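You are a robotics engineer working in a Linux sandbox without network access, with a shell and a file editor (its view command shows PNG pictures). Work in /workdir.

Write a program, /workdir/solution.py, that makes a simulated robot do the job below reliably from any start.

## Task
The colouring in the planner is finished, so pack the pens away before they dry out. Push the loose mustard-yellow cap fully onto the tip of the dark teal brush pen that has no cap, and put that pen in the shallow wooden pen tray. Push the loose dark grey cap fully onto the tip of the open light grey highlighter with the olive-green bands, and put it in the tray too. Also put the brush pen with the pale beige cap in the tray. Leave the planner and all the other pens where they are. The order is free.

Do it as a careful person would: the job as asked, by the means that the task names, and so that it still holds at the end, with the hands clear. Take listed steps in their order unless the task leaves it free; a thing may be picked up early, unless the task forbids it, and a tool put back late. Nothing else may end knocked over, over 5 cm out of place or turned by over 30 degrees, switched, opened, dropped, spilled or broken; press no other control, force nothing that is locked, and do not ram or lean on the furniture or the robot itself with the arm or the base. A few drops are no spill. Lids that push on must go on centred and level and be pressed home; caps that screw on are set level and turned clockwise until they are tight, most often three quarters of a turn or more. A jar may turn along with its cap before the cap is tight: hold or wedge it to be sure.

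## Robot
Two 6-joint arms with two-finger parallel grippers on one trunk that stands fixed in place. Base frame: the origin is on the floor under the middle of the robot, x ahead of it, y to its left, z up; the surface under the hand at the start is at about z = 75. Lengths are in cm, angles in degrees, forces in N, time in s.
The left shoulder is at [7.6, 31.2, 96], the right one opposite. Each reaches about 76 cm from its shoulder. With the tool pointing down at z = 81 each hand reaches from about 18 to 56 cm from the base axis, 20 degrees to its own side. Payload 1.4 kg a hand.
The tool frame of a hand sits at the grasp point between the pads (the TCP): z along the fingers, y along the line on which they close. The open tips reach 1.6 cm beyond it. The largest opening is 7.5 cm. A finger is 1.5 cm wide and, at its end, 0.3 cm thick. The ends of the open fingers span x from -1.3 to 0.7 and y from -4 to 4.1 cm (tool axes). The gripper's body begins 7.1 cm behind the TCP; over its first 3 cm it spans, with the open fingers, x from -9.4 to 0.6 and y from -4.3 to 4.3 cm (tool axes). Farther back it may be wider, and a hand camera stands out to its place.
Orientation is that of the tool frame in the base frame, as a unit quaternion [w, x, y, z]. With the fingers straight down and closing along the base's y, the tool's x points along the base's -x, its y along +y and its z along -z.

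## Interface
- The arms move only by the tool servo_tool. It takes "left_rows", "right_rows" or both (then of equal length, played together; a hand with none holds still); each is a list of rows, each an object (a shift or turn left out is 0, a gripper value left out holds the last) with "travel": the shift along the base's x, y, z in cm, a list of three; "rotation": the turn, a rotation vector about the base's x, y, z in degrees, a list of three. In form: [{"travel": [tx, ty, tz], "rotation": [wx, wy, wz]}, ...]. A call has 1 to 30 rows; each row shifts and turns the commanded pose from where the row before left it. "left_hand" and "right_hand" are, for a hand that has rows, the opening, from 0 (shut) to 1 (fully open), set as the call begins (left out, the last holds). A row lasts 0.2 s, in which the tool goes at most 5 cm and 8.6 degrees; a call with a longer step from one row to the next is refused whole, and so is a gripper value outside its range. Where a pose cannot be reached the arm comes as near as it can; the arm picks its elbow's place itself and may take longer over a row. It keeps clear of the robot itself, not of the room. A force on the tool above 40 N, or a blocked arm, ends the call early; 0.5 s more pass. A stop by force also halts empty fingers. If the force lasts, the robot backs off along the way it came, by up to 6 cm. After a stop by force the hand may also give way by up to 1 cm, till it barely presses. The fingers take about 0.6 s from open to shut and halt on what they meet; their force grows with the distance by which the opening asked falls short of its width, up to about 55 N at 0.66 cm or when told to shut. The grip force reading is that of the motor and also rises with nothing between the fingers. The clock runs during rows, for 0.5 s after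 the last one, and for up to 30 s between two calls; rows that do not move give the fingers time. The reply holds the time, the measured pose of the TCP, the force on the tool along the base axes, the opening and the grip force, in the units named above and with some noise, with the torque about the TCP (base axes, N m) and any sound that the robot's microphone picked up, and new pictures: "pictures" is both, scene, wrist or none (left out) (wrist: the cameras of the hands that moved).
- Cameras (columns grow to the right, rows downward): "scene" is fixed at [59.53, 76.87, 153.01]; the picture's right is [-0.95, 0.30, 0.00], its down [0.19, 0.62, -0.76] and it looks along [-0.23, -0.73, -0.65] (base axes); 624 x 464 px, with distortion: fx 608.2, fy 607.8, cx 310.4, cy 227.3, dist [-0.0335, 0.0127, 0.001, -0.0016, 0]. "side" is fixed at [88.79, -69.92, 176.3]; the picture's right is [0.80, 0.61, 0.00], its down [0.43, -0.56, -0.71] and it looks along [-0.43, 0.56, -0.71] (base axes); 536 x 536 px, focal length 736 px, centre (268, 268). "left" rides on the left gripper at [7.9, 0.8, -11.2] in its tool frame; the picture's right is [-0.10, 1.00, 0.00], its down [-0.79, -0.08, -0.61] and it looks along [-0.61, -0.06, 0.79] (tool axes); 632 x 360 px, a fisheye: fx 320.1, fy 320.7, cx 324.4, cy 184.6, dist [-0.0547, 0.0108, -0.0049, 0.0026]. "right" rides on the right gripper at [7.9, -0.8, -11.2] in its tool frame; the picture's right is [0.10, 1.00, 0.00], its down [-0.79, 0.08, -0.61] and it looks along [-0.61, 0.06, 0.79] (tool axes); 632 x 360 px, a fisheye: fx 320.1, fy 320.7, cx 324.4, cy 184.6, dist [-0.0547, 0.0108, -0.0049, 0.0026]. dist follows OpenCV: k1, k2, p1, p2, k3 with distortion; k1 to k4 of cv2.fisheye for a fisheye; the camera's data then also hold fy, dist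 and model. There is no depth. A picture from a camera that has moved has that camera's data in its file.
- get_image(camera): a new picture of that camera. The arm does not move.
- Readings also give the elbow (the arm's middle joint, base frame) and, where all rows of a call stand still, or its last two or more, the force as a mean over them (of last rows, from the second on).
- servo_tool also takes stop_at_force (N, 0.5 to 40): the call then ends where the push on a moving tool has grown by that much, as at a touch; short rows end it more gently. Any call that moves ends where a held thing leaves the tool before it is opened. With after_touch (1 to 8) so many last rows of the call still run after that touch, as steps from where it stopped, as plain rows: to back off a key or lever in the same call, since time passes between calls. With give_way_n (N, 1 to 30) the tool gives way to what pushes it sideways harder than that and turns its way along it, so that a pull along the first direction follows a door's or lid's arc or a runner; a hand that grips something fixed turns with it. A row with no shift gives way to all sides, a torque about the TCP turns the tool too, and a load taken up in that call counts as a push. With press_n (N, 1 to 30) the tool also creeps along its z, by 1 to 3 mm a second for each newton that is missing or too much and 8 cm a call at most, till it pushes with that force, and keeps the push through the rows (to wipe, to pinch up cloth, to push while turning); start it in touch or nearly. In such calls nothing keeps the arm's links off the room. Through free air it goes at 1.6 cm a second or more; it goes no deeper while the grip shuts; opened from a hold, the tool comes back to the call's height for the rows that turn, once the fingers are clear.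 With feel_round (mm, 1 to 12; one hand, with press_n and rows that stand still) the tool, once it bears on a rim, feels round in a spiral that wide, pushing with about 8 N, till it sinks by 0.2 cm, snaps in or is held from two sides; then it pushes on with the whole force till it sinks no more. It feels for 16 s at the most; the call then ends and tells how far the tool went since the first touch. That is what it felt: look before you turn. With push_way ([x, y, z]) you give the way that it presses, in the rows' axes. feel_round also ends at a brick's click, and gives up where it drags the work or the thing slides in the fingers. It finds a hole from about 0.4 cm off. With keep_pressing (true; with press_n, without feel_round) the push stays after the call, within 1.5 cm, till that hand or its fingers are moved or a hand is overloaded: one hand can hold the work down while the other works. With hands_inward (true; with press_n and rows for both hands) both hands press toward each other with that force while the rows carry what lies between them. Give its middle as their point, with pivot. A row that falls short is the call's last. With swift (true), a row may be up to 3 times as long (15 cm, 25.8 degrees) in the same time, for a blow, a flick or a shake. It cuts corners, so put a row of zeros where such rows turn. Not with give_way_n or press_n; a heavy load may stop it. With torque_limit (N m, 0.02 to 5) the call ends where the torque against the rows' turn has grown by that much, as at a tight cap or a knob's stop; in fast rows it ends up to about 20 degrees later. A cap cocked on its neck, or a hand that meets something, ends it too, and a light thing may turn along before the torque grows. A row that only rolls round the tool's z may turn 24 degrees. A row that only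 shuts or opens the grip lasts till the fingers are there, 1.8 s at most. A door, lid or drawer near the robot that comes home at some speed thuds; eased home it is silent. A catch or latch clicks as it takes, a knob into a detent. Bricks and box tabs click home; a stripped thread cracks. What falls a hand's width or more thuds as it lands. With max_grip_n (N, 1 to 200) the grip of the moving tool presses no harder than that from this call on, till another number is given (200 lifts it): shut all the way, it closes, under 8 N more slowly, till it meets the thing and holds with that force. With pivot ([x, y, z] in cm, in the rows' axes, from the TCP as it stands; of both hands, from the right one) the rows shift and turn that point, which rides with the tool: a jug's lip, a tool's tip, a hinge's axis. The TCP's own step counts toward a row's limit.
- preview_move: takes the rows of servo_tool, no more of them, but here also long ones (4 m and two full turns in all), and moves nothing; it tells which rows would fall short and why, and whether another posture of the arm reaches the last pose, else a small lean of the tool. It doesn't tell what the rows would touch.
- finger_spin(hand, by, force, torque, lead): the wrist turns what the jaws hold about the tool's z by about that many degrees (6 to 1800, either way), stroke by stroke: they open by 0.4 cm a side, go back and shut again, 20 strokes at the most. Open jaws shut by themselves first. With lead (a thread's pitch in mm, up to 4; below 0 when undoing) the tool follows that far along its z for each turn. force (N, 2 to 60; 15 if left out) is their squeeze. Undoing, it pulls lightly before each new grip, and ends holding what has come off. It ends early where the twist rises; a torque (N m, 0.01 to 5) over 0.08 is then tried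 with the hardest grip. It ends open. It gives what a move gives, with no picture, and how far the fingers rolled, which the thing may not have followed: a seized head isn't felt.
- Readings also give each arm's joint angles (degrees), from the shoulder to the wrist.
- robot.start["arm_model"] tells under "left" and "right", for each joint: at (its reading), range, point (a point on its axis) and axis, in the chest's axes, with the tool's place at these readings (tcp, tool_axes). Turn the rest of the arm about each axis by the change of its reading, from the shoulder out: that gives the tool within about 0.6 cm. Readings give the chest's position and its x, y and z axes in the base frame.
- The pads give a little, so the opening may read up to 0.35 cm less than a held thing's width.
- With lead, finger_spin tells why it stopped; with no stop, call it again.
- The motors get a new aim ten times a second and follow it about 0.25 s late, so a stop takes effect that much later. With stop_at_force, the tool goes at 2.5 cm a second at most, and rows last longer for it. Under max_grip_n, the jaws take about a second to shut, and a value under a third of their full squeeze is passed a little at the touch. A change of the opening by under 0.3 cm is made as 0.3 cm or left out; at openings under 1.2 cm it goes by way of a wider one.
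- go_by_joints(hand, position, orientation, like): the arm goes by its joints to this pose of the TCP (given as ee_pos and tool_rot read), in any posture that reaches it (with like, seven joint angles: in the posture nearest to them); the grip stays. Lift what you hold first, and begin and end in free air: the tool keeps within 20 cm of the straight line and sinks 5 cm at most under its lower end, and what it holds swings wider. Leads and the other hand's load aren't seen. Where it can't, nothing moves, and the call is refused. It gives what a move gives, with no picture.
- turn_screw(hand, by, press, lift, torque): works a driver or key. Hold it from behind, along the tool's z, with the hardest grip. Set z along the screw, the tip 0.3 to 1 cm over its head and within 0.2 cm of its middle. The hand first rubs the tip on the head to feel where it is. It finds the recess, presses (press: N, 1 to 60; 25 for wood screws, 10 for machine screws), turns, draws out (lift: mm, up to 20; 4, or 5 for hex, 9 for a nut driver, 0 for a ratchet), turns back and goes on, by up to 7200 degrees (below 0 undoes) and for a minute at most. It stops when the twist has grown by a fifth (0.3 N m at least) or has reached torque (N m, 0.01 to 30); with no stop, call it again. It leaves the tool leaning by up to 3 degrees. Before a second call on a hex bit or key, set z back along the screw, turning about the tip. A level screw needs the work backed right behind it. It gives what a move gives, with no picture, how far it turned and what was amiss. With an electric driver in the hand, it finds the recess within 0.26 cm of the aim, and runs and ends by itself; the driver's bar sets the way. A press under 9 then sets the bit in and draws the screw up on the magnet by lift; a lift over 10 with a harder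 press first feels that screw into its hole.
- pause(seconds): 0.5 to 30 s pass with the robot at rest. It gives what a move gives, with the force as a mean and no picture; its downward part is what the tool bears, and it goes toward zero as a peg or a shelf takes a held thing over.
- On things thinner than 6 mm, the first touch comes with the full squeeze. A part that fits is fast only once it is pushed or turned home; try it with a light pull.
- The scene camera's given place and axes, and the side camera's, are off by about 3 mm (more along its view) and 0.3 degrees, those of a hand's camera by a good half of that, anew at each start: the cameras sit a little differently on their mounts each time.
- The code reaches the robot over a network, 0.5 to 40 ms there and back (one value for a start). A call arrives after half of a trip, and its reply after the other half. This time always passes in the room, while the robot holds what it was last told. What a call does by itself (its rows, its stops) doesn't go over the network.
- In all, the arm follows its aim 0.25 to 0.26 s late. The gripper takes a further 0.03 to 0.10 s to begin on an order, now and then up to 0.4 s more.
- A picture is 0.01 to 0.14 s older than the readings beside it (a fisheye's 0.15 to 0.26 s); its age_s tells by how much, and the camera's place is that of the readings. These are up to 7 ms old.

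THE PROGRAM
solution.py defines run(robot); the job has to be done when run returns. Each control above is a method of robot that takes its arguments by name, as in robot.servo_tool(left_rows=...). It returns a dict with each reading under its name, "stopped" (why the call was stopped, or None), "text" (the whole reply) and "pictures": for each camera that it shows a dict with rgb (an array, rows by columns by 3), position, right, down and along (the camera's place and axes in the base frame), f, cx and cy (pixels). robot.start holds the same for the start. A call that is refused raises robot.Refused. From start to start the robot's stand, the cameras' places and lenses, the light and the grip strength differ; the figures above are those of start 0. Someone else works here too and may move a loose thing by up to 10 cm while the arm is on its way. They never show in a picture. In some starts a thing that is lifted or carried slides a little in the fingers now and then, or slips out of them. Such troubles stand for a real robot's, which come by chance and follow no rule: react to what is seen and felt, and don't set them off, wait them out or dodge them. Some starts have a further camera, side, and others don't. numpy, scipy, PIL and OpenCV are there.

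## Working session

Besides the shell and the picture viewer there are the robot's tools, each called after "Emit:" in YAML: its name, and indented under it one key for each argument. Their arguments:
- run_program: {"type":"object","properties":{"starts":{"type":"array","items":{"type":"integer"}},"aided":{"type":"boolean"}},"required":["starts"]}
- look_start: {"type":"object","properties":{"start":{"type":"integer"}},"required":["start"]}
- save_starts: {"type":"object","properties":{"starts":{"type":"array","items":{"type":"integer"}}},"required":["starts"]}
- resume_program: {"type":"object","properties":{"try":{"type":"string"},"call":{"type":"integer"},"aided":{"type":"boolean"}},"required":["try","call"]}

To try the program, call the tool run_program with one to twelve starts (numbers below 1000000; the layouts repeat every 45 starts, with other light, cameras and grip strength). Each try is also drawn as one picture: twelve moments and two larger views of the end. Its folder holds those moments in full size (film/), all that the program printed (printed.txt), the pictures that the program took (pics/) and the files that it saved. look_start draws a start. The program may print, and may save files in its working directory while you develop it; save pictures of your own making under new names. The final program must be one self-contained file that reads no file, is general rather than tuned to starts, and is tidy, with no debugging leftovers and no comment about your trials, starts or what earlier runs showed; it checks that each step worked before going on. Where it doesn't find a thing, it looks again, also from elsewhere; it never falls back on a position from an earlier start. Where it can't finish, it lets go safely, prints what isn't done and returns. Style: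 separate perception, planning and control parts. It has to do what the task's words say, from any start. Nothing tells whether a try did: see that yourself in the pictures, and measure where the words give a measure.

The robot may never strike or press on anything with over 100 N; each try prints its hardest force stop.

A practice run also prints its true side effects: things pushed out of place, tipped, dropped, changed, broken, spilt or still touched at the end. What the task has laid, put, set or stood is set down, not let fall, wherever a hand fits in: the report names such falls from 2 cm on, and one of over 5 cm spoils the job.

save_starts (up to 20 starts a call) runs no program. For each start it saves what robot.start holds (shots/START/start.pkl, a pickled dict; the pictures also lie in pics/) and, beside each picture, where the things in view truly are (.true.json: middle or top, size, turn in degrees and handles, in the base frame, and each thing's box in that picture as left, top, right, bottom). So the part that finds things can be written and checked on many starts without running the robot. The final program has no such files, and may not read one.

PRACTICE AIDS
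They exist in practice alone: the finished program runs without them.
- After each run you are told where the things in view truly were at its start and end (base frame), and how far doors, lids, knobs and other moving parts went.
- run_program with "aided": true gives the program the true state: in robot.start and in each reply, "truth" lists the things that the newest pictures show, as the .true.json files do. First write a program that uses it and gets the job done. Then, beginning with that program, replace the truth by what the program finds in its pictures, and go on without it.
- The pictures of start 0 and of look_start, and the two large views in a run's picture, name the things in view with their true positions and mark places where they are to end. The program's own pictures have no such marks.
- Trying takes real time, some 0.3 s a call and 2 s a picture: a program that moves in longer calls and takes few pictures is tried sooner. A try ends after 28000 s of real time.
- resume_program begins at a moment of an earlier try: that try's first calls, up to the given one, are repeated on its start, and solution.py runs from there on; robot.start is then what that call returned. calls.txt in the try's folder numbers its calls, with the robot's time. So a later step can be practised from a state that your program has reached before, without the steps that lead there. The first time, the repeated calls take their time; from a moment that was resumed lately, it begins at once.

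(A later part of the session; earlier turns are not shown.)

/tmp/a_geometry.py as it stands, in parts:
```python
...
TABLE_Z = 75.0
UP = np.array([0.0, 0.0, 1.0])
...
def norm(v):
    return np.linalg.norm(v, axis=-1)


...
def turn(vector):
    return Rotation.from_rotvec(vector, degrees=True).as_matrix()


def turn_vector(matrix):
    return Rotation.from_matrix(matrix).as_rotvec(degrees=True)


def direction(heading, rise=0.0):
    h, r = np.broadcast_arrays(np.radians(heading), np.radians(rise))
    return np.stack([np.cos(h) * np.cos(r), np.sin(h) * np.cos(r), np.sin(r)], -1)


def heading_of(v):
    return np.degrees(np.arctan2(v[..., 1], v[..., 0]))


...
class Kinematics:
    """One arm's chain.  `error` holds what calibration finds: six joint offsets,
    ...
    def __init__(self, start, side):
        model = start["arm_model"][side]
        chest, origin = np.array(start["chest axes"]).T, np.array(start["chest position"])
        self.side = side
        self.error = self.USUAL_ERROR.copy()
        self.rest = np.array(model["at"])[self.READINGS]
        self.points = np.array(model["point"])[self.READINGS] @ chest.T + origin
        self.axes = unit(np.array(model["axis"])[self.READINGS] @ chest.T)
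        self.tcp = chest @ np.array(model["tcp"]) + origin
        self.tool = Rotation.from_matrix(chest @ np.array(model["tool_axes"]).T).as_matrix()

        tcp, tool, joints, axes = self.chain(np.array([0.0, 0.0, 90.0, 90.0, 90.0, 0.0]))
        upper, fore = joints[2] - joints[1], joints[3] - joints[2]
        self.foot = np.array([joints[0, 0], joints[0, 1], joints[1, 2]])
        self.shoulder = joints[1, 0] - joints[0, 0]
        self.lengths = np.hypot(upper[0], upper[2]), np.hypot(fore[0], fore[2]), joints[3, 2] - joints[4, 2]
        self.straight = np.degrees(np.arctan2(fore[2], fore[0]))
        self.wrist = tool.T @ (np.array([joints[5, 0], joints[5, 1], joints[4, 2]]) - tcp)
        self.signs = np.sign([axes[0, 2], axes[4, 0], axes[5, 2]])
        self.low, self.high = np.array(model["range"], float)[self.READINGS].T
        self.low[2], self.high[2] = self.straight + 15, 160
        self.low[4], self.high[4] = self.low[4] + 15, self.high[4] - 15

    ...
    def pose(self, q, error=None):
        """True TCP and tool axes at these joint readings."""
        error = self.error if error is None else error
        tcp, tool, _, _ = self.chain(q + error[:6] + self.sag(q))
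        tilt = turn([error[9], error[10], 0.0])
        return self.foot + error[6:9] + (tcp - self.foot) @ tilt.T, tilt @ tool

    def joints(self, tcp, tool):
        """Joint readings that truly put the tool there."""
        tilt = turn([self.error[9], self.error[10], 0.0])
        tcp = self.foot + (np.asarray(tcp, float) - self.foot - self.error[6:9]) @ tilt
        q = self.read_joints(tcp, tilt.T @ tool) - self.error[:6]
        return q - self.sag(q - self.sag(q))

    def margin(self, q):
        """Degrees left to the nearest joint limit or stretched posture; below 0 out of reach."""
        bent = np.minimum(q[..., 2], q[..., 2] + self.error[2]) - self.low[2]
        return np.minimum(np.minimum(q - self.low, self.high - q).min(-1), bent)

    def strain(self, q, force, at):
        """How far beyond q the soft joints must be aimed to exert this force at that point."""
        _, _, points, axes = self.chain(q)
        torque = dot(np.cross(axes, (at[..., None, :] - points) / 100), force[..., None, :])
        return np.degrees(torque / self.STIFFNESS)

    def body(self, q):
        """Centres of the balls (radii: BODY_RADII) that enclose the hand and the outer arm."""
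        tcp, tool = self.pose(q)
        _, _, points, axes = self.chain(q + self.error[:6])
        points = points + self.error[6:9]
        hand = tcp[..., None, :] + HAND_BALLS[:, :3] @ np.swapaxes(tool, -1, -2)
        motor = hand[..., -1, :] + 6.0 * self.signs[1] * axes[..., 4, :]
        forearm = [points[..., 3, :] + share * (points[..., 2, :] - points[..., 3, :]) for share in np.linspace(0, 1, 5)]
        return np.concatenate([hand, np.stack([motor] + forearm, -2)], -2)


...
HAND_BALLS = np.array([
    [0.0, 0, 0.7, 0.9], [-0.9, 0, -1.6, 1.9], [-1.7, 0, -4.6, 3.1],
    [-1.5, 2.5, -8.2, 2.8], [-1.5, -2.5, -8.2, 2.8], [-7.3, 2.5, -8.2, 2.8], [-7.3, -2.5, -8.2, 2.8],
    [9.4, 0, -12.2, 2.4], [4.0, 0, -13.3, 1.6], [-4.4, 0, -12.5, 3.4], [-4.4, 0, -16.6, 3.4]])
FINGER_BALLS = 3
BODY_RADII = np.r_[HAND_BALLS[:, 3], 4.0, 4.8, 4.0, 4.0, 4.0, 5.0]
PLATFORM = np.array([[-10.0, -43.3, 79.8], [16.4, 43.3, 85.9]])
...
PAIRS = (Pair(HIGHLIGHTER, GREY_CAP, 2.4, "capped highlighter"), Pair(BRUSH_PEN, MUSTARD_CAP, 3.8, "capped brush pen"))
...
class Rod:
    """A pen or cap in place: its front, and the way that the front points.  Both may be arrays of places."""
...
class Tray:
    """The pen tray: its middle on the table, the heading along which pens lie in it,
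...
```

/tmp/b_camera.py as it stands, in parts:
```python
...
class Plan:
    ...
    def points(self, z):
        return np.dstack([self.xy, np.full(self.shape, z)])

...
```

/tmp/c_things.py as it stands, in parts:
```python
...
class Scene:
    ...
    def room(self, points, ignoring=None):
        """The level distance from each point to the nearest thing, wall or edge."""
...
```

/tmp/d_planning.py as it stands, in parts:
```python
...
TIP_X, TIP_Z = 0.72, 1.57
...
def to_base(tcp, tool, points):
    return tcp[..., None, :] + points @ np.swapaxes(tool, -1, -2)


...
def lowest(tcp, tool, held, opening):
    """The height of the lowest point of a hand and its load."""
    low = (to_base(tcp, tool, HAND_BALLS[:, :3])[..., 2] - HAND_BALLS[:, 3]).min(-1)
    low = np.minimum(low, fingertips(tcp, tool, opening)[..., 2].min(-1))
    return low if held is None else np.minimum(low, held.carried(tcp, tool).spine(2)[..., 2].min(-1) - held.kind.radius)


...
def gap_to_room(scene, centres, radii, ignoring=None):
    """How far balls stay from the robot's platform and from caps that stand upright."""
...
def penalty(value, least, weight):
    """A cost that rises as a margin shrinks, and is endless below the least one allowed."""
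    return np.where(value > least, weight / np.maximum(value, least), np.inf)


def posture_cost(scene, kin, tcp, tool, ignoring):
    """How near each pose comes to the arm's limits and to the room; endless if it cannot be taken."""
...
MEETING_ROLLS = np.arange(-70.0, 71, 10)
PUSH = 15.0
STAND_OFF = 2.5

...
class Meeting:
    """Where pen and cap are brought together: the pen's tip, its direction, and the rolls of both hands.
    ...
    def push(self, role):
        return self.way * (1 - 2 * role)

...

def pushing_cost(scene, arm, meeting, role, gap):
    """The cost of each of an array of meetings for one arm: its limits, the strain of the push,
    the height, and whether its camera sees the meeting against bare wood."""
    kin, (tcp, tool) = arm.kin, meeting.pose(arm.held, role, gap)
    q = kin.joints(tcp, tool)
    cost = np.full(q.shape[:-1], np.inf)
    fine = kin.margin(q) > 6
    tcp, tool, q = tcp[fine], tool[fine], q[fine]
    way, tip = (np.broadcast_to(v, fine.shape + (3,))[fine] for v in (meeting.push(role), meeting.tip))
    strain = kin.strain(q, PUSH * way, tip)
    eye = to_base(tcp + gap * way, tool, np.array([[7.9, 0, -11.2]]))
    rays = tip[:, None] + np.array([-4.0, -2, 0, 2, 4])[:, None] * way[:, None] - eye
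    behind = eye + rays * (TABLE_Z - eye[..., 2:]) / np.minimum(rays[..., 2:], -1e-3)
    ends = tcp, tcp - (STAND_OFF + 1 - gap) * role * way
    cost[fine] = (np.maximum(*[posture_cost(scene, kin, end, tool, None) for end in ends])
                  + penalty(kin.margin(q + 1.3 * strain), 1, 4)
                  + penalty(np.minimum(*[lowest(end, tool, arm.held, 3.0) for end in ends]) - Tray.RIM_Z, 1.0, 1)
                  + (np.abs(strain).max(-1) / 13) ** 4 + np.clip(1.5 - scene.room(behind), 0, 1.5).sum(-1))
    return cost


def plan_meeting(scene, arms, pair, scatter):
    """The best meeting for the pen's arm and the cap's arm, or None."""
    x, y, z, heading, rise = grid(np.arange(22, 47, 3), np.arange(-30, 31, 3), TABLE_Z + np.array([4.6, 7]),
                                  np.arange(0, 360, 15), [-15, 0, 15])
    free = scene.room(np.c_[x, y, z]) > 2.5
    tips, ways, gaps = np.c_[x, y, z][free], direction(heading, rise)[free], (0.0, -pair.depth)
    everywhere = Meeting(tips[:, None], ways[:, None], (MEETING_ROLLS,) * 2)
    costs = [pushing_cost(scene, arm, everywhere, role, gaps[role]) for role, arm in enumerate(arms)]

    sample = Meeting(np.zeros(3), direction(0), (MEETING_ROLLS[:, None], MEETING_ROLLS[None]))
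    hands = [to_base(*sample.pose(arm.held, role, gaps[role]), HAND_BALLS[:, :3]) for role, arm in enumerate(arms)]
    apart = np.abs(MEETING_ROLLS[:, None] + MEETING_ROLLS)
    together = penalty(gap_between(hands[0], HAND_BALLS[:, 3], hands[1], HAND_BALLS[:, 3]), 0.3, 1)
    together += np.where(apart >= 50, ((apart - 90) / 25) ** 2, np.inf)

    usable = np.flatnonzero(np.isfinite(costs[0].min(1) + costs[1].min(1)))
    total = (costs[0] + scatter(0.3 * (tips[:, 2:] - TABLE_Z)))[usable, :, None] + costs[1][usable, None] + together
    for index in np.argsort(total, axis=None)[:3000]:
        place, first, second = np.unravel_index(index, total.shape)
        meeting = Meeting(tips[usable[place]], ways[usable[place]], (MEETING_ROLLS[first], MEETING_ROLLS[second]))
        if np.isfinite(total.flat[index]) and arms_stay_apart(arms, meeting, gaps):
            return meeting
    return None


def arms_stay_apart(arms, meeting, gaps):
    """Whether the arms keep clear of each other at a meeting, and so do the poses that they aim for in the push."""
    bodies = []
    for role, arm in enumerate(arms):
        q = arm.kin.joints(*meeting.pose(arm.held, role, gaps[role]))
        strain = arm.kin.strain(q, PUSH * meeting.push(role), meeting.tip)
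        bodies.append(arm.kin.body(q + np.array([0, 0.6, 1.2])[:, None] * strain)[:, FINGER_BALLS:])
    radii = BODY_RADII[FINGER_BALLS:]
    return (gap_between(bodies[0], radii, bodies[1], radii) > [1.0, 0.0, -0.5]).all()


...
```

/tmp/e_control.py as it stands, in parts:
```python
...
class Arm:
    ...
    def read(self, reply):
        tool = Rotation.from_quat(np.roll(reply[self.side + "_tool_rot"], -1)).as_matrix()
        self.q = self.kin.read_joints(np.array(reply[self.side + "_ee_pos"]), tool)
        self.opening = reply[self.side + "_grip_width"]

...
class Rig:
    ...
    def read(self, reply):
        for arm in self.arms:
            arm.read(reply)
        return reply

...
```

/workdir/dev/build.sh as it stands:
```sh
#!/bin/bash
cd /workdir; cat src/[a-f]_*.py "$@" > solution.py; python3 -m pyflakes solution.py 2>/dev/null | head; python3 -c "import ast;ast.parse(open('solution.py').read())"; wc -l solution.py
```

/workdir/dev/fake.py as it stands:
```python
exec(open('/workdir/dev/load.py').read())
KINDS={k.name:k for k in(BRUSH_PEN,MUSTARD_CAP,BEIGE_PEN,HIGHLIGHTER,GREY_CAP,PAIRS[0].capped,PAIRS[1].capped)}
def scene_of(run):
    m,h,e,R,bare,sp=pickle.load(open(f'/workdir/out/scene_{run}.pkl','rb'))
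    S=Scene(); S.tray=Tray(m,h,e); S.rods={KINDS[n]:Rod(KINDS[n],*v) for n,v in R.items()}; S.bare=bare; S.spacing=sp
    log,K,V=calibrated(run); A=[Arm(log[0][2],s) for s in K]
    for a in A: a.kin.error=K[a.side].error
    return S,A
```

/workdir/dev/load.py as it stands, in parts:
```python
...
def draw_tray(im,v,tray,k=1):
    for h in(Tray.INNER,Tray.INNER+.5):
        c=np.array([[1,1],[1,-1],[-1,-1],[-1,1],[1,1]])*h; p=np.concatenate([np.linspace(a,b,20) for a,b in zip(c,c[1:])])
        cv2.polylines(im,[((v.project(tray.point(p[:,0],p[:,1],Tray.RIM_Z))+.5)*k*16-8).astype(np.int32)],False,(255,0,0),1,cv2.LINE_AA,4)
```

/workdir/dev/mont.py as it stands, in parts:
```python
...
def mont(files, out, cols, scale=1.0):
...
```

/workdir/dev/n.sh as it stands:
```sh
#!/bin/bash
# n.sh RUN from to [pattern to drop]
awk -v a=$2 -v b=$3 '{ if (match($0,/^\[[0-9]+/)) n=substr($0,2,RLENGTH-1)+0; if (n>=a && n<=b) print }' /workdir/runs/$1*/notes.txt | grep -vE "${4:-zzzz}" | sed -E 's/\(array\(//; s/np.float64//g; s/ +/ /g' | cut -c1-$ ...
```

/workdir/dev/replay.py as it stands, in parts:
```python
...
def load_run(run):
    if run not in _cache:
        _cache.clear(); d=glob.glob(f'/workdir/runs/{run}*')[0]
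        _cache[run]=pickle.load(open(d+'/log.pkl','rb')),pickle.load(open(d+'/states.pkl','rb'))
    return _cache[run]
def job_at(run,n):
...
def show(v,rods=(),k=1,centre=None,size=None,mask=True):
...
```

```bash
cd /workdir; python - <<'E'
import re
p='src/a_geometry.py'; s=open(p).read()
s=s.replace('''        """Centres of the balls (radii: BODY_RADII) that enclose the hand and the outer arm."""''','''        """Centres of the balls (radii: BODY_RADII) that enclose the hand and the arm."""''')
s=s.replace('''        forearm = [points[..., 3, :] + share * (points[..., 2, :] - points[..., 3, :]) for share in np.linspace(0, 1, 5)]
        return np.concatenate([hand, np.stack([motor] + forearm, -2)], -2)
''','''        links = [points[..., end, :] + share * (points[..., end - 1, :] - points[..., end, :])
                 for end in (3, 2) for share in np.linspace(0, 0.8, 5)]
        return np.concatenate([hand, np.stack([motor] + links, -2)], -2)
''')
s=s.replace("BODY_RADII = np.r_[HAND_BALLS[:, 3], 4.0, 4.8, 4.0, 4.0, 4.0, 5.0]","BODY_RADII = np.r_[HAND_BALLS[:, 3], 4.0, 4.8, 4.0, 4.0, 4.0, 4.0, 5.0, 4.4, 4.4, 4.4, 4.4]")
s=s.replace("        self.low[2], self.high[2] = self.straight + 15, 160\n","        self.high[0] = 85\n        self.low[2], self.high[2] = self.straight + 15, 160\n")
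open(p,'w').write(s)

p='src/d_planning.py'; s=open(p).read()
s=s.replace("PUSH = 15.0\n","PUSH = 18.0\nMOST_LAG = 9.4  # the servo takes an arm for blocked whose TCP is much farther behind its aim\n")
old=s[s.index("def pushing_cost"):s.index("def plan_meeting")]
new='''def pushing_cost(scene, arm, meeting, role, gap):
    """The cost of each of an array of meetings for one arm: its limits, the strain of the push,
    the height, and whether its camera sees the meeting against bare wood."""
    kin, (tcp, tool) = arm.kin, meeting.pose(arm.held, role, gap)
    q = kin.joints(tcp, tool)
    cost = np.full(q.shape[:-1], np.inf)
    fine = kin.margin(q) > 6
    tcp, tool, q = tcp[fine], tool[fine], q[fine]
    way, tip = (np.broadcast_to(v, fine.shape + (3,))[fine] for v in (meeting.push(role), meeting.tip))
    aim = q + kin.strain(q, PUSH * way, tip)
    aimed = kin.pose(aim)
    eye = to_base(tcp + gap * way, tool, np.array([[7.9, 0, -11.2]]))
    rays = tip[:, None] + np.array([-4.0, -2, 0, 2, 4])[:, None] * way[:, None] - eye
    behind = eye + rays * (TABLE_Z - eye[..., 2:]) / np.minimum(rays[..., 2:], -1e-3)
    ends = tcp, tcp - (STAND_OFF + 1 - gap) * role * way
    cost[fine] = (np.maximum(*[posture_cost(scene, kin, end, tool, None) for end in ends])
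                  + penalty(kin.margin(aim), 3, 6) + penalty(MOST_LAG - norm(aimed[0] - tcp), 0.1, 2)
                  + penalty(gap_to_room(scene, to_base(*aimed, HAND_BALLS[:, :3]), HAND_BALLS[:, 3]), 1.2, 2)
                  + penalty(np.minimum(*[lowest(end, tool, arm.held, 3.0) for end in ends]) - Tray.RIM_Z, 1.0, 1)
                  + (np.abs(aim - q).max(-1) / 16) ** 4 + np.clip(1.5 - scene.room(behind), 0, 1.5).sum(-1))
    return cost


'''
s=s.replace(old,new)
s=s.replace("np.array([0, 0.6, 1.2])[:, None] * strain","np.array([0, 0.5, 1.0])[:, None] * strain")
open(p,'w').write(s)
E
dev/build.sh; cat dev/load.py; cat > dev/t42.py <<'E'
exec(open('/workdir/dev/fake.py').read())
S,A=scene_of(sys.argv[1]); pair=PAIRS[int(sys.argv[2])]
for k in (pair.pen,pair.cap): S.rods.pop(k,None)
def hold(kind,lean,up=False):
    way=direction(0,lean)
    if up: return Rod(kind,0.8*UP+(kind.length-0.55)*way,way)
    depth=TIP_Z+(TIP_X*abs(way[2])-kind.radius)/way[0]; return Rod(kind,depth*UP+kind.grip*way,way)
caps=[(50,1),(60,1),(0,0)] if pair is PAIRS[0] else [(l,0) for l in(-24,0,12)]
for arms in (A,A[::-1]):
  for pl in (-24,0,12):
    for cl,up in caps:
        arms[0].held=hold(pair.pen,pl); arms[1].held=hold(pair.cap,cl,up); t=time.time()
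        m=plan_meeting(S,arms,pair,lambda c:c)
        if m is None: print(arms[0].side,pl,cl,None); continue
        out=[]
        for r,a in enumerate(arms):
            g=-pair.depth*r; tcp,tool=m.pose(a.held,r,g); q=a.kin.joints(tcp,tool); st=a.kin.strain(q,PUSH*m.push(r),m.tip)
            out+=[f"| c {pushing_cost(S,a,Meeting(m.tip[None],m.way[None],m.rolls),r,g)[0]:.1f} lag {norm(a.kin.pose(q+st)[0]-tcp):.1f} st {np.abs(st).max():.0f} q0 {q[0]:.0f}"]
        print(arms[0].side,pl,cl,m.tip,heading_of(m.way).round(),m.way[2].round(2),np.array(m.rolls),*out,f'{time.time()-t:.0f}s',flush=True)
E
(python dev/t42.py 010_start0 1 > out/m1.txt &  python dev/t42.py 010_start0 0 > out/m0.txt; wait); cat out/m0.txt; echo; cat out/m1.txt
```

```text
1853 solution.py
import glob,pickle,time,sys,os
for f in sorted(glob.glob('/workdir/src/[a-f]_*.py')): exec(compile(open(f).read(),f,'exec'))
np.set_printoptions(suppress=True,linewidth=200,precision=2)
exec(open('/workdir/dev/mont.py').read().split('if __name__')[0])
def quat_axes(q): return Rotation.from_quat(q,scalar_first=True).as_matrix()
def views_of(run):
    log=pickle.load(open(f'/workdir/runs/{run}/log.pkl','rb')); st=log[0][2]
    K={s:Kinematics(st,s) for s in('left','right')}; V=[]
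    for i,(n,k,o) in enumerate(log):
        for s in K:
            if i and s in o.get('pictures',{}):
                v=View(o['pictures'][s],K[s],K[s].read_joints(np.array(o[s+'_ee_pos']),quat_axes(o[s+'_tool_rot'])),o[s+'_grip_width']); v.o=o; v.n=i; V.append(v)
    return log,K,V
def truth(o,name):
    for t in o.get('truth',[]):
        if t['name']==name and 'centre' in t: return t
def calibrated(run,first=(0,1,3),n=11):
    log,K,V=views_of(run); fn=f'/workdir/out/cal_{run}.pkl'
    if os.path.exists(fn):
        E,P=pickle.load(open(fn,'rb'))
        for s in K: K[s].error=E[s]
        for v,p in zip(V,P): v.place(); v.eye,v.axes=p
    else:
        W=[v for i,v in enumerate(V) if i%11!=2]+[V[2],V[13]]; print(calibrate(W))
        pickle.dump(({s:K[s].error for s in K},[(v.eye,v.axes) for v in V]),open(fn,'wb'))
    return log,K,V
def ortho(v,plan,z):
    px=v.project(plan.points(z)); return (v.sample(v.rgb,px)*np.where(v.sees(px),1,.3)[...,None]).astype(np.uint8)[::-1,::-1,::-1]

def draw_rod(im,v,rod,col=(0,0,255),k=1):
    for a,b,ra,rb,sg in rod.kind.outline:
        s=np.linspace(a,b,6); C=rod.at(s); n=unit(np.cross(C-v.eye,rod.way)); r=np.linspace(ra,rb,6)[:,None]
        for g in(-1,1): cv2.polylines(im,[((v.project(C+g*r*n)+.5)*k*16-8).astype(np.int32)],False,col,1,cv2.LINE_AA,4)
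    for s,r,sg,e in rod.kind.steps:
        H=hand_axes(rod.way+1e-6); ring=rod.at(s)+r*direction(np.arange(0,360,20))@H[:,[1,2,0]].T
        cv2.polylines(im,[((v.project(ring)+.5)*k*16-8).astype(np.int32)],True,(255,0,255),1,cv2.LINE_AA,4)
def draw_tray(im,v,tray,k=1):
    for h in(Tray.INNER,Tray.INNER+.5):
        c=np.array([[1,1],[1,-1],[-1,-1],[-1,1],[1,1]])*h; p=np.concatenate([np.linspace(a,b,20) for a,b in zip(c,c[1:])])
        cv2.polylines(im,[((v.project(tray.point(p[:,0],p[:,1],Tray.RIM_Z))+.5)*k*16-8).astype(np.int32)],False,(255,0,0),1,cv2.LINE_AA,4)
left -24 50 [37. -9. 82.] 150.0 0.26 [60. 30.] | c 4.0 lag 7.6 st 15 q0 32 | c 3.0 lag 4.9 st 9 q0 55 1s
left -24 60 [37. -6. 82.] 135.0 0.26 [60. 30.] | c 4.1 lag 5.6 st 17 q0 31 | c 3.8 lag 5.1 st 5 q0 62 1s
left -24 0 [31. -9. 82.] 135.0 0.26 [60. 20.] | c 4.1 lag 6.5 st 17 q0 37 | c 5.7 lag 7.7 st 18 q0 38 2s
left 0 50 [28. 18. 82.] -75.0 0.26 [-30. -60.] | c 4.3 lag 6.6 st 19 q0 -5 | c 3.5 lag 6.2 st 8 q0 58 1s
left 0 60 [28. 18. 82.] -75.0 0.26 [-30. -60.] | c 4.3 lag 6.6 st 19 q0 -5 | c 2.9 lag 5.0 st 5 q0 53 1s
left 0 0 [34. -6. 82.] 150.0 0.0 [60.  0.] | c 4.0 lag 6.6 st 17 q0 31 | c 6.4 lag 8.7 st 18 q0 47 2s
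left 12 50 [28. 18. 82.] -75.0 0.26 [-30. -60.] | c 3.7 lag 5.9 st 17 q0 -12 | c 3.5 lag 6.2 st 8 q0 58 1s
left 12 60 [37. 24. 82.] -75.0 0.26 [-10. -70.] | c 3.4 lag 6.7 st 17 q0 -19 | c 3.0 lag 7.0 st 5 q0 49 1s
left 12 0 [28. 18. 82.] 30.0 0.0 [  0. -60.] | c 6.1 lag 6.1 st 17 q0 55 | c 9.2 lag 8.6 st 15 q0 47 1s
right -24 50 [ 31. -24.  82.] 75.0 0.26 [20. 60.] | c 4.6 lag 7.3 st 19 q0 -3 | c 3.5 lag 7.0 st 7 q0 58 1s
right -24 60 [ 28. -24.  82.] 75.0 0.26 [30. 60.] | c 4.7 lag 6.8 st 19 q0 -4 | c 3.4 lag 5.5 st 4 q0 58 1s
right -24 0 [31. 18. 82.] -135.0 0.26 [-60. -20.] | c 4.2 lag 7.0 st 15 q0 45 | c 6.9 lag 8.1 st 17 q0 19 2s
right 0 50 [ 34. -21.  82.] 75.0 0.26 [20. 60.] | c 4.1 lag 7.0 st 18 q0 -11 | c 3.1 lag 7.0 st 7 q0 52 1s
right 0 60 [ 37. -21.  82.] 75.0 0.26 [20. 70.] | c 4.3 lag 7.3 st 18 q0 -10 | c 2.8 lag 6.5 st 5 q0 46 1s
right 0 0 [31. -9. 82.] -30.0 0.0 [10. 60.] | c 5.5 lag 7.6 st 18 q0 54 | c 5.1 lag 7.5 st 17 q0 36 2s
right 12 50 [ 40. -15.  82.] 90.0 0.26 [10. 70.] | c 3.9 lag 7.4 st 17 q0 -3 | c 2.7 lag 6.2 st 7 q0 47 1s
right 12 60 [ 28. -15.  82.] 75.0 0.26 [30. 60.] | c 3.7 lag 6.0 st 17 q0 -7 | c 2.8 lag 4.6 st 4 q0 50 1s
right 12 0 [37. -6. 82.] -30.0 0.26 [10. 60.] | c 4.8 lag 7.8 st 17 q0 61 | c 5.6 lag 8.6 st 17 q0 29 1s

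left -24 -24 [31.  -9.  79.6] 120.0 0.0 [60. 20.] | c 4.7 lag 6.2 st 16 q0 38 | c 7.5 lag 7.9 st 19 q0 34 2s
left -24 0 [ 34. -15.  82.] 135.0 0.0 [60. 20.] | c 4.2 lag 7.7 st 16 q0 40 | c 6.0 lag 8.1 st 18 q0 32 2s
left -24 12 [ 37. -15.  82.] 135.0 0.0 [60. 20.] | c 4.2 lag 7.0 st 16 q0 38 | c 5.0 lag 7.5 st 17 q0 37 1s
left 0 -24 [28. 18. 82.] 45.0 -0.26 [-10. -60.] | c 5.5 lag 6.7 st 18 q0 36 | c 6.2 lag 7.6 st 15 q0 47 1s
left 0 0 [31. -9. 82.] 150.0 0.0 [60. 10.] | c 6.9 lag 7.1 st 17 q0 36 | c 6.0 lag 8.4 st 18 q0 45 1s
left 0 12 [37. -6. 82.] 150.0 -0.26 [60.  0.] | c 5.9 lag 8.1 st 17 q0 29 | c 5.0 lag 8.1 st 17 q0 55 1s
left 12 -24 [28. 18. 82.] 45.0 -0.26 [-10. -60.] | c 4.4 lag 6.3 st 17 q0 46 | c 6.2 lag 7.6 st 15 q0 47 1s
left 12 0 [31. -9. 82.] -105.0 -0.26 [60. 40.] | c 10.3 lag 8.9 st 16 q0 59 | c 6.4 lag 8.0 st 18 q0 16 1s
left 12 12 [31. -6. 82.] 165.0 0.0 [60.  0.] | c 5.7 lag 7.1 st 16 q0 31 | c 6.9 lag 8.3 st 16 q0 56 1s
right -24 -24 [31. -9. 82.] -45.0 0.0 [20. 60.] | c 7.0 lag 8.0 st 19 q0 41 | c 4.9 lag 7.9 st 16 q0 36 2s
right -24 0 [37. 18. 82.] -120.0 -0.26 [60. 10.] | c 5.3 lag 8.1 st 16 q0 73 | c 4.9 lag 7.7 st 18 q0 35 2s
right -24 12 [37. 18. 82.] -120.0 -0.26 [60. 10.] | c 5.3 lag 8.1 st 16 q0 73 | c 3.6 lag 7.2 st 16 q0 40 2s
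right 0 -24 [34. -9. 82.] -30.0 -0.26 [20. 60.] | c 6.0 lag 8.3 st 18 q0 39 | c 4.4 lag 8.1 st 14 q0 34 2s
right 0 0 [31.  -6.  79.6] -30.0 0.0 [ 0. 60.] | c 6.6 lag 7.8 st 18 q0 58 | c 6.0 lag 7.7 st 17 q0 33 1s
right 0 12 [31. -6. 82.] -15.0 0.0 [ 0. 60.] | c 6.3 lag 8.5 st 17 q0 58 | c 6.0 lag 7.4 st 15 q0 33 1s
right 12 -24 [37. -9. 82.] -30.0 -0.26 [10. 60.] | c 4.1 lag 7.8 st 17 q0 44 | c 4.1 lag 7.7 st 15 q0 32 1s
right 12 0 [37. -6. 82.] -15.0 0.0 [ 0. 60.] | c 5.3 lag 8.6 st 16 q0 55 | c 5.1 lag 8.3 st 16 q0 29 1s
right 12 12 [31. -6. 82.] -15.0 0.0 [ 0. 60.] | c 6.1 lag 7.4 st 17 q0 64 | c 6.0 lag 7.4 st 15 q0 33 1s
```

```bash
cd /workdir; cat > dev/t43.py <<'E'
exec(open('/workdir/dev/replay.py').read())
def go(run,n0,m):
    log,_=load_run(run); st=log[0][2]
    kin={s:Kinematics(st,s) for s in ('left','right')}
    def meas(o,s): return np.array(o[s+'_ee_pos']),Rotation.from_quat(np.roll(o[s+'_tool_rot'],-1)).as_matrix()
    print(run,n0,log[n0][2]['stopped'])
    for s in kin: print(' ',s,'moved in the stopped call',meas(log[n0][2],s)[0]-meas(log[n0-1][2],s)[0],'rows',np.sum([r.get('travel',[0,0,0]) for r in log[n0][1].get(s+'_rows',[{}])],0))
    cmd={s:meas(log[n0][2],s) for s in kin}
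    for n in range(n0+1,n0+m):
        name,k,o=log[n]; out=[]
        for s in kin:
            p,R=cmd[s]
            for r in k.get(s+'_rows',[]): p=p+np.array(r.get('travel',[0,0,0])); R=turn(np.array(r.get('rotation',[0,0,0.])))@R
            cmd[s]=p,R; q=meas(o,s); out+=[s,len(k.get(s+'_rows',[])),q[0]-p,turn_vector(q[1]@R.T).round(0)]
        print(' ',n,*out,o['stopped'] or '')
go('015_start1',270,7); go('015_start8',241,7); go('015_start0',236,7); go('015_start3',237,6)
E
python dev/t43.py
```

```text
015_start1 270 stopped in row 4 (left hand): the arm was blocked; the commanded pose is now the measured one
  left moved in the stopped call [ 0.44  0.3  -0.08] rows [-1.67 -0.24 -0.41]
  right moved in the stopped call [-0.58 -0.29 -0.33] rows [0.72 0.12 0.52]
  271 left 0 [-0.38 -0.1  -0.06] [-0.  1. -1.] right 13 [0.58 0.4  0.26] [ 2. -1. -1.] 
  272 left 0 [-0.38 -0.11 -0.06] [-0.  1. -1.] right 7 [0.61 0.28 0.38] [ 1. -2. -0.] 
  273 left 0 [-0.38 -0.11 -0.06] [-0.  1. -1.] right 6 [0.57 0.36 0.28] [ 1. -1. -0.] 
  274 left 9 [-0.63 -0.25 -0.25] [-1.  1. -2.] right 0 [0.57 0.36 0.28] [ 1. -1. -0.] 
  275 left 0 [-0.61 -0.23 -0.29] [-0.  1. -2.] right 9 [0.53 0.43 0.28] [ 2. -1. -1.] 
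  276 left 0 [-0.61 -0.21 -0.3 ] [-0.  1. -2.] right 30 [ 0.35  0.59 -0.04] [2. 3. 0.] 
015_start8 241 stopped in row 4 (right hand): the arm was blocked; the commanded pose is now the measured one
  left moved in the stopped call [-0.47  0.69 -0.13] rows [ 0.46 -0.66  0.3 ]
  right moved in the stopped call [ 0.33 -0.62 -0.29] rows [-1.4   0.9   0.65]
  242 left 0 [ 0.3  -0.66  0.19] [-2. -1.  0.] right 13 [-0.5   0.59  0.16] [1. 1. 1.] 
  243 left 0 [ 0.31 -0.66  0.19] [-2. -1.  0.] right 7 [-0.49  0.72  0.31] [2. 1. 2.] 
  244 left 0 [ 0.31 -0.67  0.19] [-2. -1.  0.] right 6 [-0.53  0.65  0.03] [1. 1. 2.] 
  245 left 9 [ 0.6 -0.6  0.1] [-2. -1.  1.] right 0 [-0.52  0.64  0.04] [1. 1. 2.] 
  246 left 0 [ 0.6  -0.64  0.09] [-2. -1.  1.] right 9 [-0.57  0.6   0.15] [2. 1. 2.] 
  247 left 0 [ 0.58 -0.65  0.08] [-2. -1.  1.] right 30 [-0.24  0.69  0.1 ] [ 0.  3. -1.] 
015_start0 236 stopped in row 4 (left hand): the arm was blocked; the commanded pose is now the measured one
  left moved in the stopped call [-0.34 -1.21  0.3 ] rows [ 0.45  1.19 -0.46]
  right moved in the stopped call [ 0.97  1.32 -0.62] rows [-0.51 -0.78  0.54]
  237 left 0 [ 0.04  0.76 -0.05] [ 2. -1.  2.] right 10 [-1.   -1.36  0.54] [-4.  2.  0.] 
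  238 left 0 [0.16 1.06 0.11] [ 3. -1.  2.] right 9 [-1.07 -1.3   0.55] [-4.  3.  0.] 
  239 left 0 [0.17 1.06 0.1 ] [ 3. -1.  2.] right 8 [-0.99 -1.23  0.53] [-4.  2.  0.] 
  240 left 0 [0.19 1.06 0.1 ] [ 3. -1.  2.] right 9 [-0.99 -1.3   0.7 ] [-4.  2.  0.] 
  241 left 0 [0.14 0.98 0.02] [ 3. -1.  2.] right 16 [-0.67 -1.38  0.42] [2. 5. 1.] 
  242 left 9 [ 0.27  1.46 -0.85] [ 4. -1.  2.] right 0 [-0.68 -1.38  0.42] [2. 5. 1.] 
015_start3 237 None
  left moved in the stopped call [-0.02 -0.02  0.  ] rows [-1.32 -0.64 -0.14]
  right moved in the stopped call [0.07 0.   0.02] rows [0.44 0.55 0.45]
  238 left 0 [-2.94 -2.2   0.33] [-2.  1. -7.] right 14 [0.19 3.   1.63] [ 7. -1.  0.] 
  239 left 0 [-5.27 -3.96  1.03] [ -4.   2. -12.] right 15 [1.38 3.07 1.56] [ 7. -3. -1.] 
  240 left 0 [-5.71 -4.53  1.72] [ -5.   2. -13.] right 14 [3.08 2.87 1.6 ] [ 8. -7. -3.] 
  241 left 0 [-5.13 -4.62  2.71] [ -7.   1. -12.] right 10 [2.01 2.87 0.82] [ 6. -4. -0.] 
  242 left 0 [-5.33 -3.92  0.93] [ -3.   3. -12.] right 30 [4.77 4.28 2.07] [ 16.  16. -20.] stopped in row 22 (right hand): the held thing left the tool; the commanded pose is now the measured one
```

```bash
cd /workdir; W=175 dev/n.sh 015_start9 260 400 "glide" | grep -v "^ " | head -90
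```

```text
[260 t548] press 0.0 gap -3.77 miss 0.03 skew 1.4 ['snap'] strain 0.6 0.6
[262 t552] CAPPED
[262 t552] PUT right capped brush pen mid [28. 20. 75.5] hd -60.0 rise 0.0
[265 t562] load capped brush pen mid [27.88 20. 79.23] hd -59.7 rise 0.5 sup 1.00 [4.2] 2 back 6.11>6.15 T [27.3, 20.4, 79.2]), -148.0, 89)
[268 t566] load capped brush pen mid [27.94 19.88 77.53] hd -60.1 rise 0.2 sup 1.00 [4.2] 2 back 6.15>6.16 T [27.5, 20.3, 77.6]), -149.0, 89)
[276 t582] spot capped brush pen mid [27.94 19.98 75.5 ] hd -59.9 rise 0.0 sure 1.00 moved [-0.06 -0.02 -0. ] T [27.5, 20.4, 75.6]), -149.0, 90)
[276 t582] TAKE capped brush pen left back 9.4 way [-1. -0. -0.]
[279 t593] spot capped brush pen mid [27.83 20.08 75.5 ] hd -60.0 rise 0.0 sure 0.97 moved [-0.11 0.1 -0. ] T [27.5, 20.4, 75.6]), -149.0, 90)
[282 t597] spot capped brush pen mid [27.82 20.14 75.5 ] hd -59.9 rise -0.0 sure 0.96 moved [-0.01 0.06 -0. ] T [27.5, 20.4, 75.6]), -149.0, 90)
[288 t608] load capped brush pen mid [27.91 20.07 79.89] hd -59.6 rise 0.5 sup 1.00 [5.8] 0 back 9.45>9.45 T [27.5, 20.5, 79.9]), -149.0, 89)
[288 t608] width 0.9
[288 t608] PUT left capped brush pen mid [33.77 -9.4 76. ] hd 1.5 rise 0.0
[290 t613] load capped brush pen mid [33.76 -9.45 80.29] hd 1.0 rise -0.0 sup 1.00 [5.8] 0 back 9.45>9.45 T [33.1, -9.3, 80.1]), -89.0, 90)
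[290 t613] rim [33.26 -5.19] 0.5 plain 0.12 [-0.4 -0.2]
[293 t618] load capped brush pen mid [33.42 -9.73 78.3 ] hd 0.4 rise 0.1 sup 1.00 [5.8] 0 back 9.45>9.45 T [32.7, -9.7, 78.1]), -89.0, 90)
[293 t618] rim [33.66 -5.08] 1.5 plain 0.12 [0.4 0.11]
[301 t633] spot capped brush pen mid [ 35.1 -10.13 76. ] hd 1.2 rise 0.0 sure 0.94 moved [ 1.33 -0.64 0. ] T [ 33.5, -10. , 76.5]), -84.0, 86)
[301 t633] TAKE capped brush pen right back 9.4 way [-1. -0. -0.]
[304 t644] spot capped brush pen mid [34.83 -9.8 76. ] hd 2.2 rise 0.0 sure 0.99 moved [-0.26 0.33 0. ] T [ 33.5, -10. , 76.5]), -84.0, 86)
[307 t649] spot capped brush pen mid [34.99 -9.79 76. ] hd 2.1 rise 0.0 sure 0.82 moved [0.15 0.01 0. ] T [ 33.5, -10. , 76.5]), -84.0, 86)
[313 t660] load capped brush pen mid [35.13 -9.74 80.46] hd 2.1 rise 0.2 sup 1.00 [5.6] 0 back 9.45>9.45 T [33.5, -9.9, 81. ]), -84.0, 86)
[313 t660] width 0.91
[313 t660] PUT right capped brush pen mid [33.77 -9.49 76. ] hd 1.5 rise 0.0
[315 t662] load capped brush pen mid [33.64 -9.53 80.06] hd 1.7 rise -0.6 sup 1.00 [5.6] 0 back 9.45>9.45 T [32.1, -9.7, 80.6]), -85.0, 87)
[315 t662] rim [33.16 -4.88] -0.0 plain 0.18 [-0.5 0.2]
[318 t667] load capped brush pen mid [33.08 -9.42 78.19] hd -0.2 rise -0.2 sup 1.00 [5.6] 0 back 9.45>9.45 T [31.4, -9.4, 78.7]), -87.0, 87)
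[318 t667] rim [33.16 -4.98] -0.0 plain 0.13 [-0. -0.1]
[325 t679] spot capped brush pen mid [32.41 -9.38 76. ] hd -0.5 rise -0.0 sure 0.99 moved [-0.75 0.01 -0. ] T [31.6, -9.4, 76.6]), -93.0, 93)
[325 t679] TAKE capped brush pen right back 9.4 way [-1. -0. -0.]
[327 t682] spot capped brush pen mid [32.35 -9.28 76. ] hd -0.3 rise -0.0 sure 0.99 moved [-0.05 0.1 -0. ] T [31.6, -9.4, 76.6]), -93.0, 93)
[329 t685] spot capped brush pen mid [32.44 -9.37 76. ] hd -0.4 rise -0.0 sure 0.94 moved [ 0.09 -0.09 0. ] T [31.6, -9.4, 76.6]), -93.0, 93)
[335 t696] load capped brush pen mid [32.5 -9.46 80.35] hd -0.7 rise 0.0 sup 1.00 [5.6] 0 back 9.45>9.45 T [31.7, -9.6, 80.9]), -93.0, 93)
[335 t696] width 0.91
[335 t696] PUT right capped brush pen mid [33.15 -9.39 76. ] hd -0.0 rise 0.0
[337 t698] load capped brush pen mid [33.1 -9.2 80.65] hd -0.4 rise 0.3 sup 1.00 [5.6] 0 back 9.45>9.45 T [32.3, -9.2, 81.2]), -93.0, 93)
[337 t698] rim [33.16 -4.98] -0.5 plain 0.17 [0. 0.]
[340 t703] load capped brush pen mid [33.17 -9.46 78.12] hd -0.9 rise -0.1 sup 1.00 [5.6] 0 back 9.45>9.45 T [32.3, -9.5, 78.7]), -94.0, 93)
[340 t703] rim [33.06 -4.98] -0.0 plain 0.15 [-0.1 0. ]
[347 t716] spot capped brush pen mid [32.79 -9.43 76. ] hd 0.0 rise -0.0 sure 0.97 moved [-0.27 -0.04 -0. ] T [32.1, -9.5, 76.1]), -89.0, 90)
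[347 t716] TAKE beige-capped pen left back 6.1 way [-0.84 -0. 0.54]
[350 t726] spot beige-capped pen mid [58.22 10.54 75.5 ] hd -24.0 rise -0.0 sure 0.84 moved [ 0.25 -0.35 -0. ] T [57.4, 11. , 75.5]), -114.0, 90)
[352 t729] spot beige-capped pen mid [58.34 10.56 75.5 ] hd -24.0 rise -0.0 sure 0.70 moved [ 0.12 0.02 -0. ] T [57.4, 11. , 75.5]), -114.0, 90)
[356 t736] MSG None pop ['heard: pop']
[358 t740] load beige-capped pen mid [58.5 10.44 79.65] hd -24.3 rise 0.1 sup 1.00 [6.6] 0 back 6.14>6.13 T [57.4, 10.9, 79.6]), -114.0, 91)
[358 t740] width 0.88
[358 t740] PUT left beige-capped pen mid [ 33.05 -14.86 76. ] hd -0.0 rise 0.0
[360 t745] load beige-capped pen mid [ 32.86 -14.91 79.45] hd -0.8 rise -1.0 sup 1.00 [6.6] 0 back 6.14>6.14 T [ 31.7, -14.9, 79.3]), -91.0, 92)
[360 t745] rim [33.66 -5.08] -0.0 plain 0.07 [ 0.6 -0.1]
[363 t749] load beige-capped pen mid [ 33.71 -15.13 78.24] hd -0.1 rise 0.2 sup 1.00 [6.6] 0 back 6.14>6.14 T [ 32.6, -15.2, 78.1]), -90.0, 91)
[363 t749] rim [33.86 -4.38] -0.0 plain 0.00 [0.2 0.7]
[363 t749] TROUBLE the tray does not show where it was
[379 t790] survey Tray(middle=array([32.97, -4.9 ]), heading=(0.44013981083610854), edge=(-2.300000000000035)) 
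[379 t790] PUT left beige-capped pen mid [ 33.04 -14.78 76. ] hd 0.4 rise 0.0
[382 t802] load beige-capped pen mid [ 32.79 -15.14 80.45] hd 0.0 rise -0.6 sup 1.00 [6.6] 0 back 6.14>6.14 T [ 31.7, -15.1, 80.3]), -90.0, 92)
[382 t802] rim [33.67 -4.5 ] -0.1 plain 0.00 [0.7 0.4]
[382 t802] TROUBLE the tray does not show where it was
[397 t840] survey Tray(middle=array([33.08, -4.89]), heading=(-0.2836496213447792), edge=(-2.300000000000035)) 
[397 t840] PUT left beige-capped pen mid [ 33.03 -14.78 76. ] hd -0.3 rise 0.0
[400 t853] load beige-capped pen mid [ 32.86 -14.96 80.2 ] hd -0.8 rise -0.6 sup 1.00 [6.6] 0 back 6.14>6.14 T [ 31.7, -14.9, 80.1]), -91.0, 92)
[400 t853] rim [33.68 -4.5 ] -0.3 plain 0.00 [0.6 0.4]
[400 t853] TROUBLE the tray does not show where it was
```

```bash
cd /workdir; cat > dev/v4.py <<'E'
exec(open('dev/replay.py').read())
ims=[]
for spec in sys.argv[1:]:
    run,ns=spec.split(':')
    for n in map(int,ns.split(',')):
        J,V=job_at(run,n)
        for v in V:
            im=show(v,[a.load for a in J.rig.arms if a.held],1.0); draw_tray(im,v,J.scene.tray); ims.append(im)
mont(ims,'out/a.png',2)
E
python dev/v4.py 015_start9:290,293,315,352,360,363
```

```text
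(no output)
```

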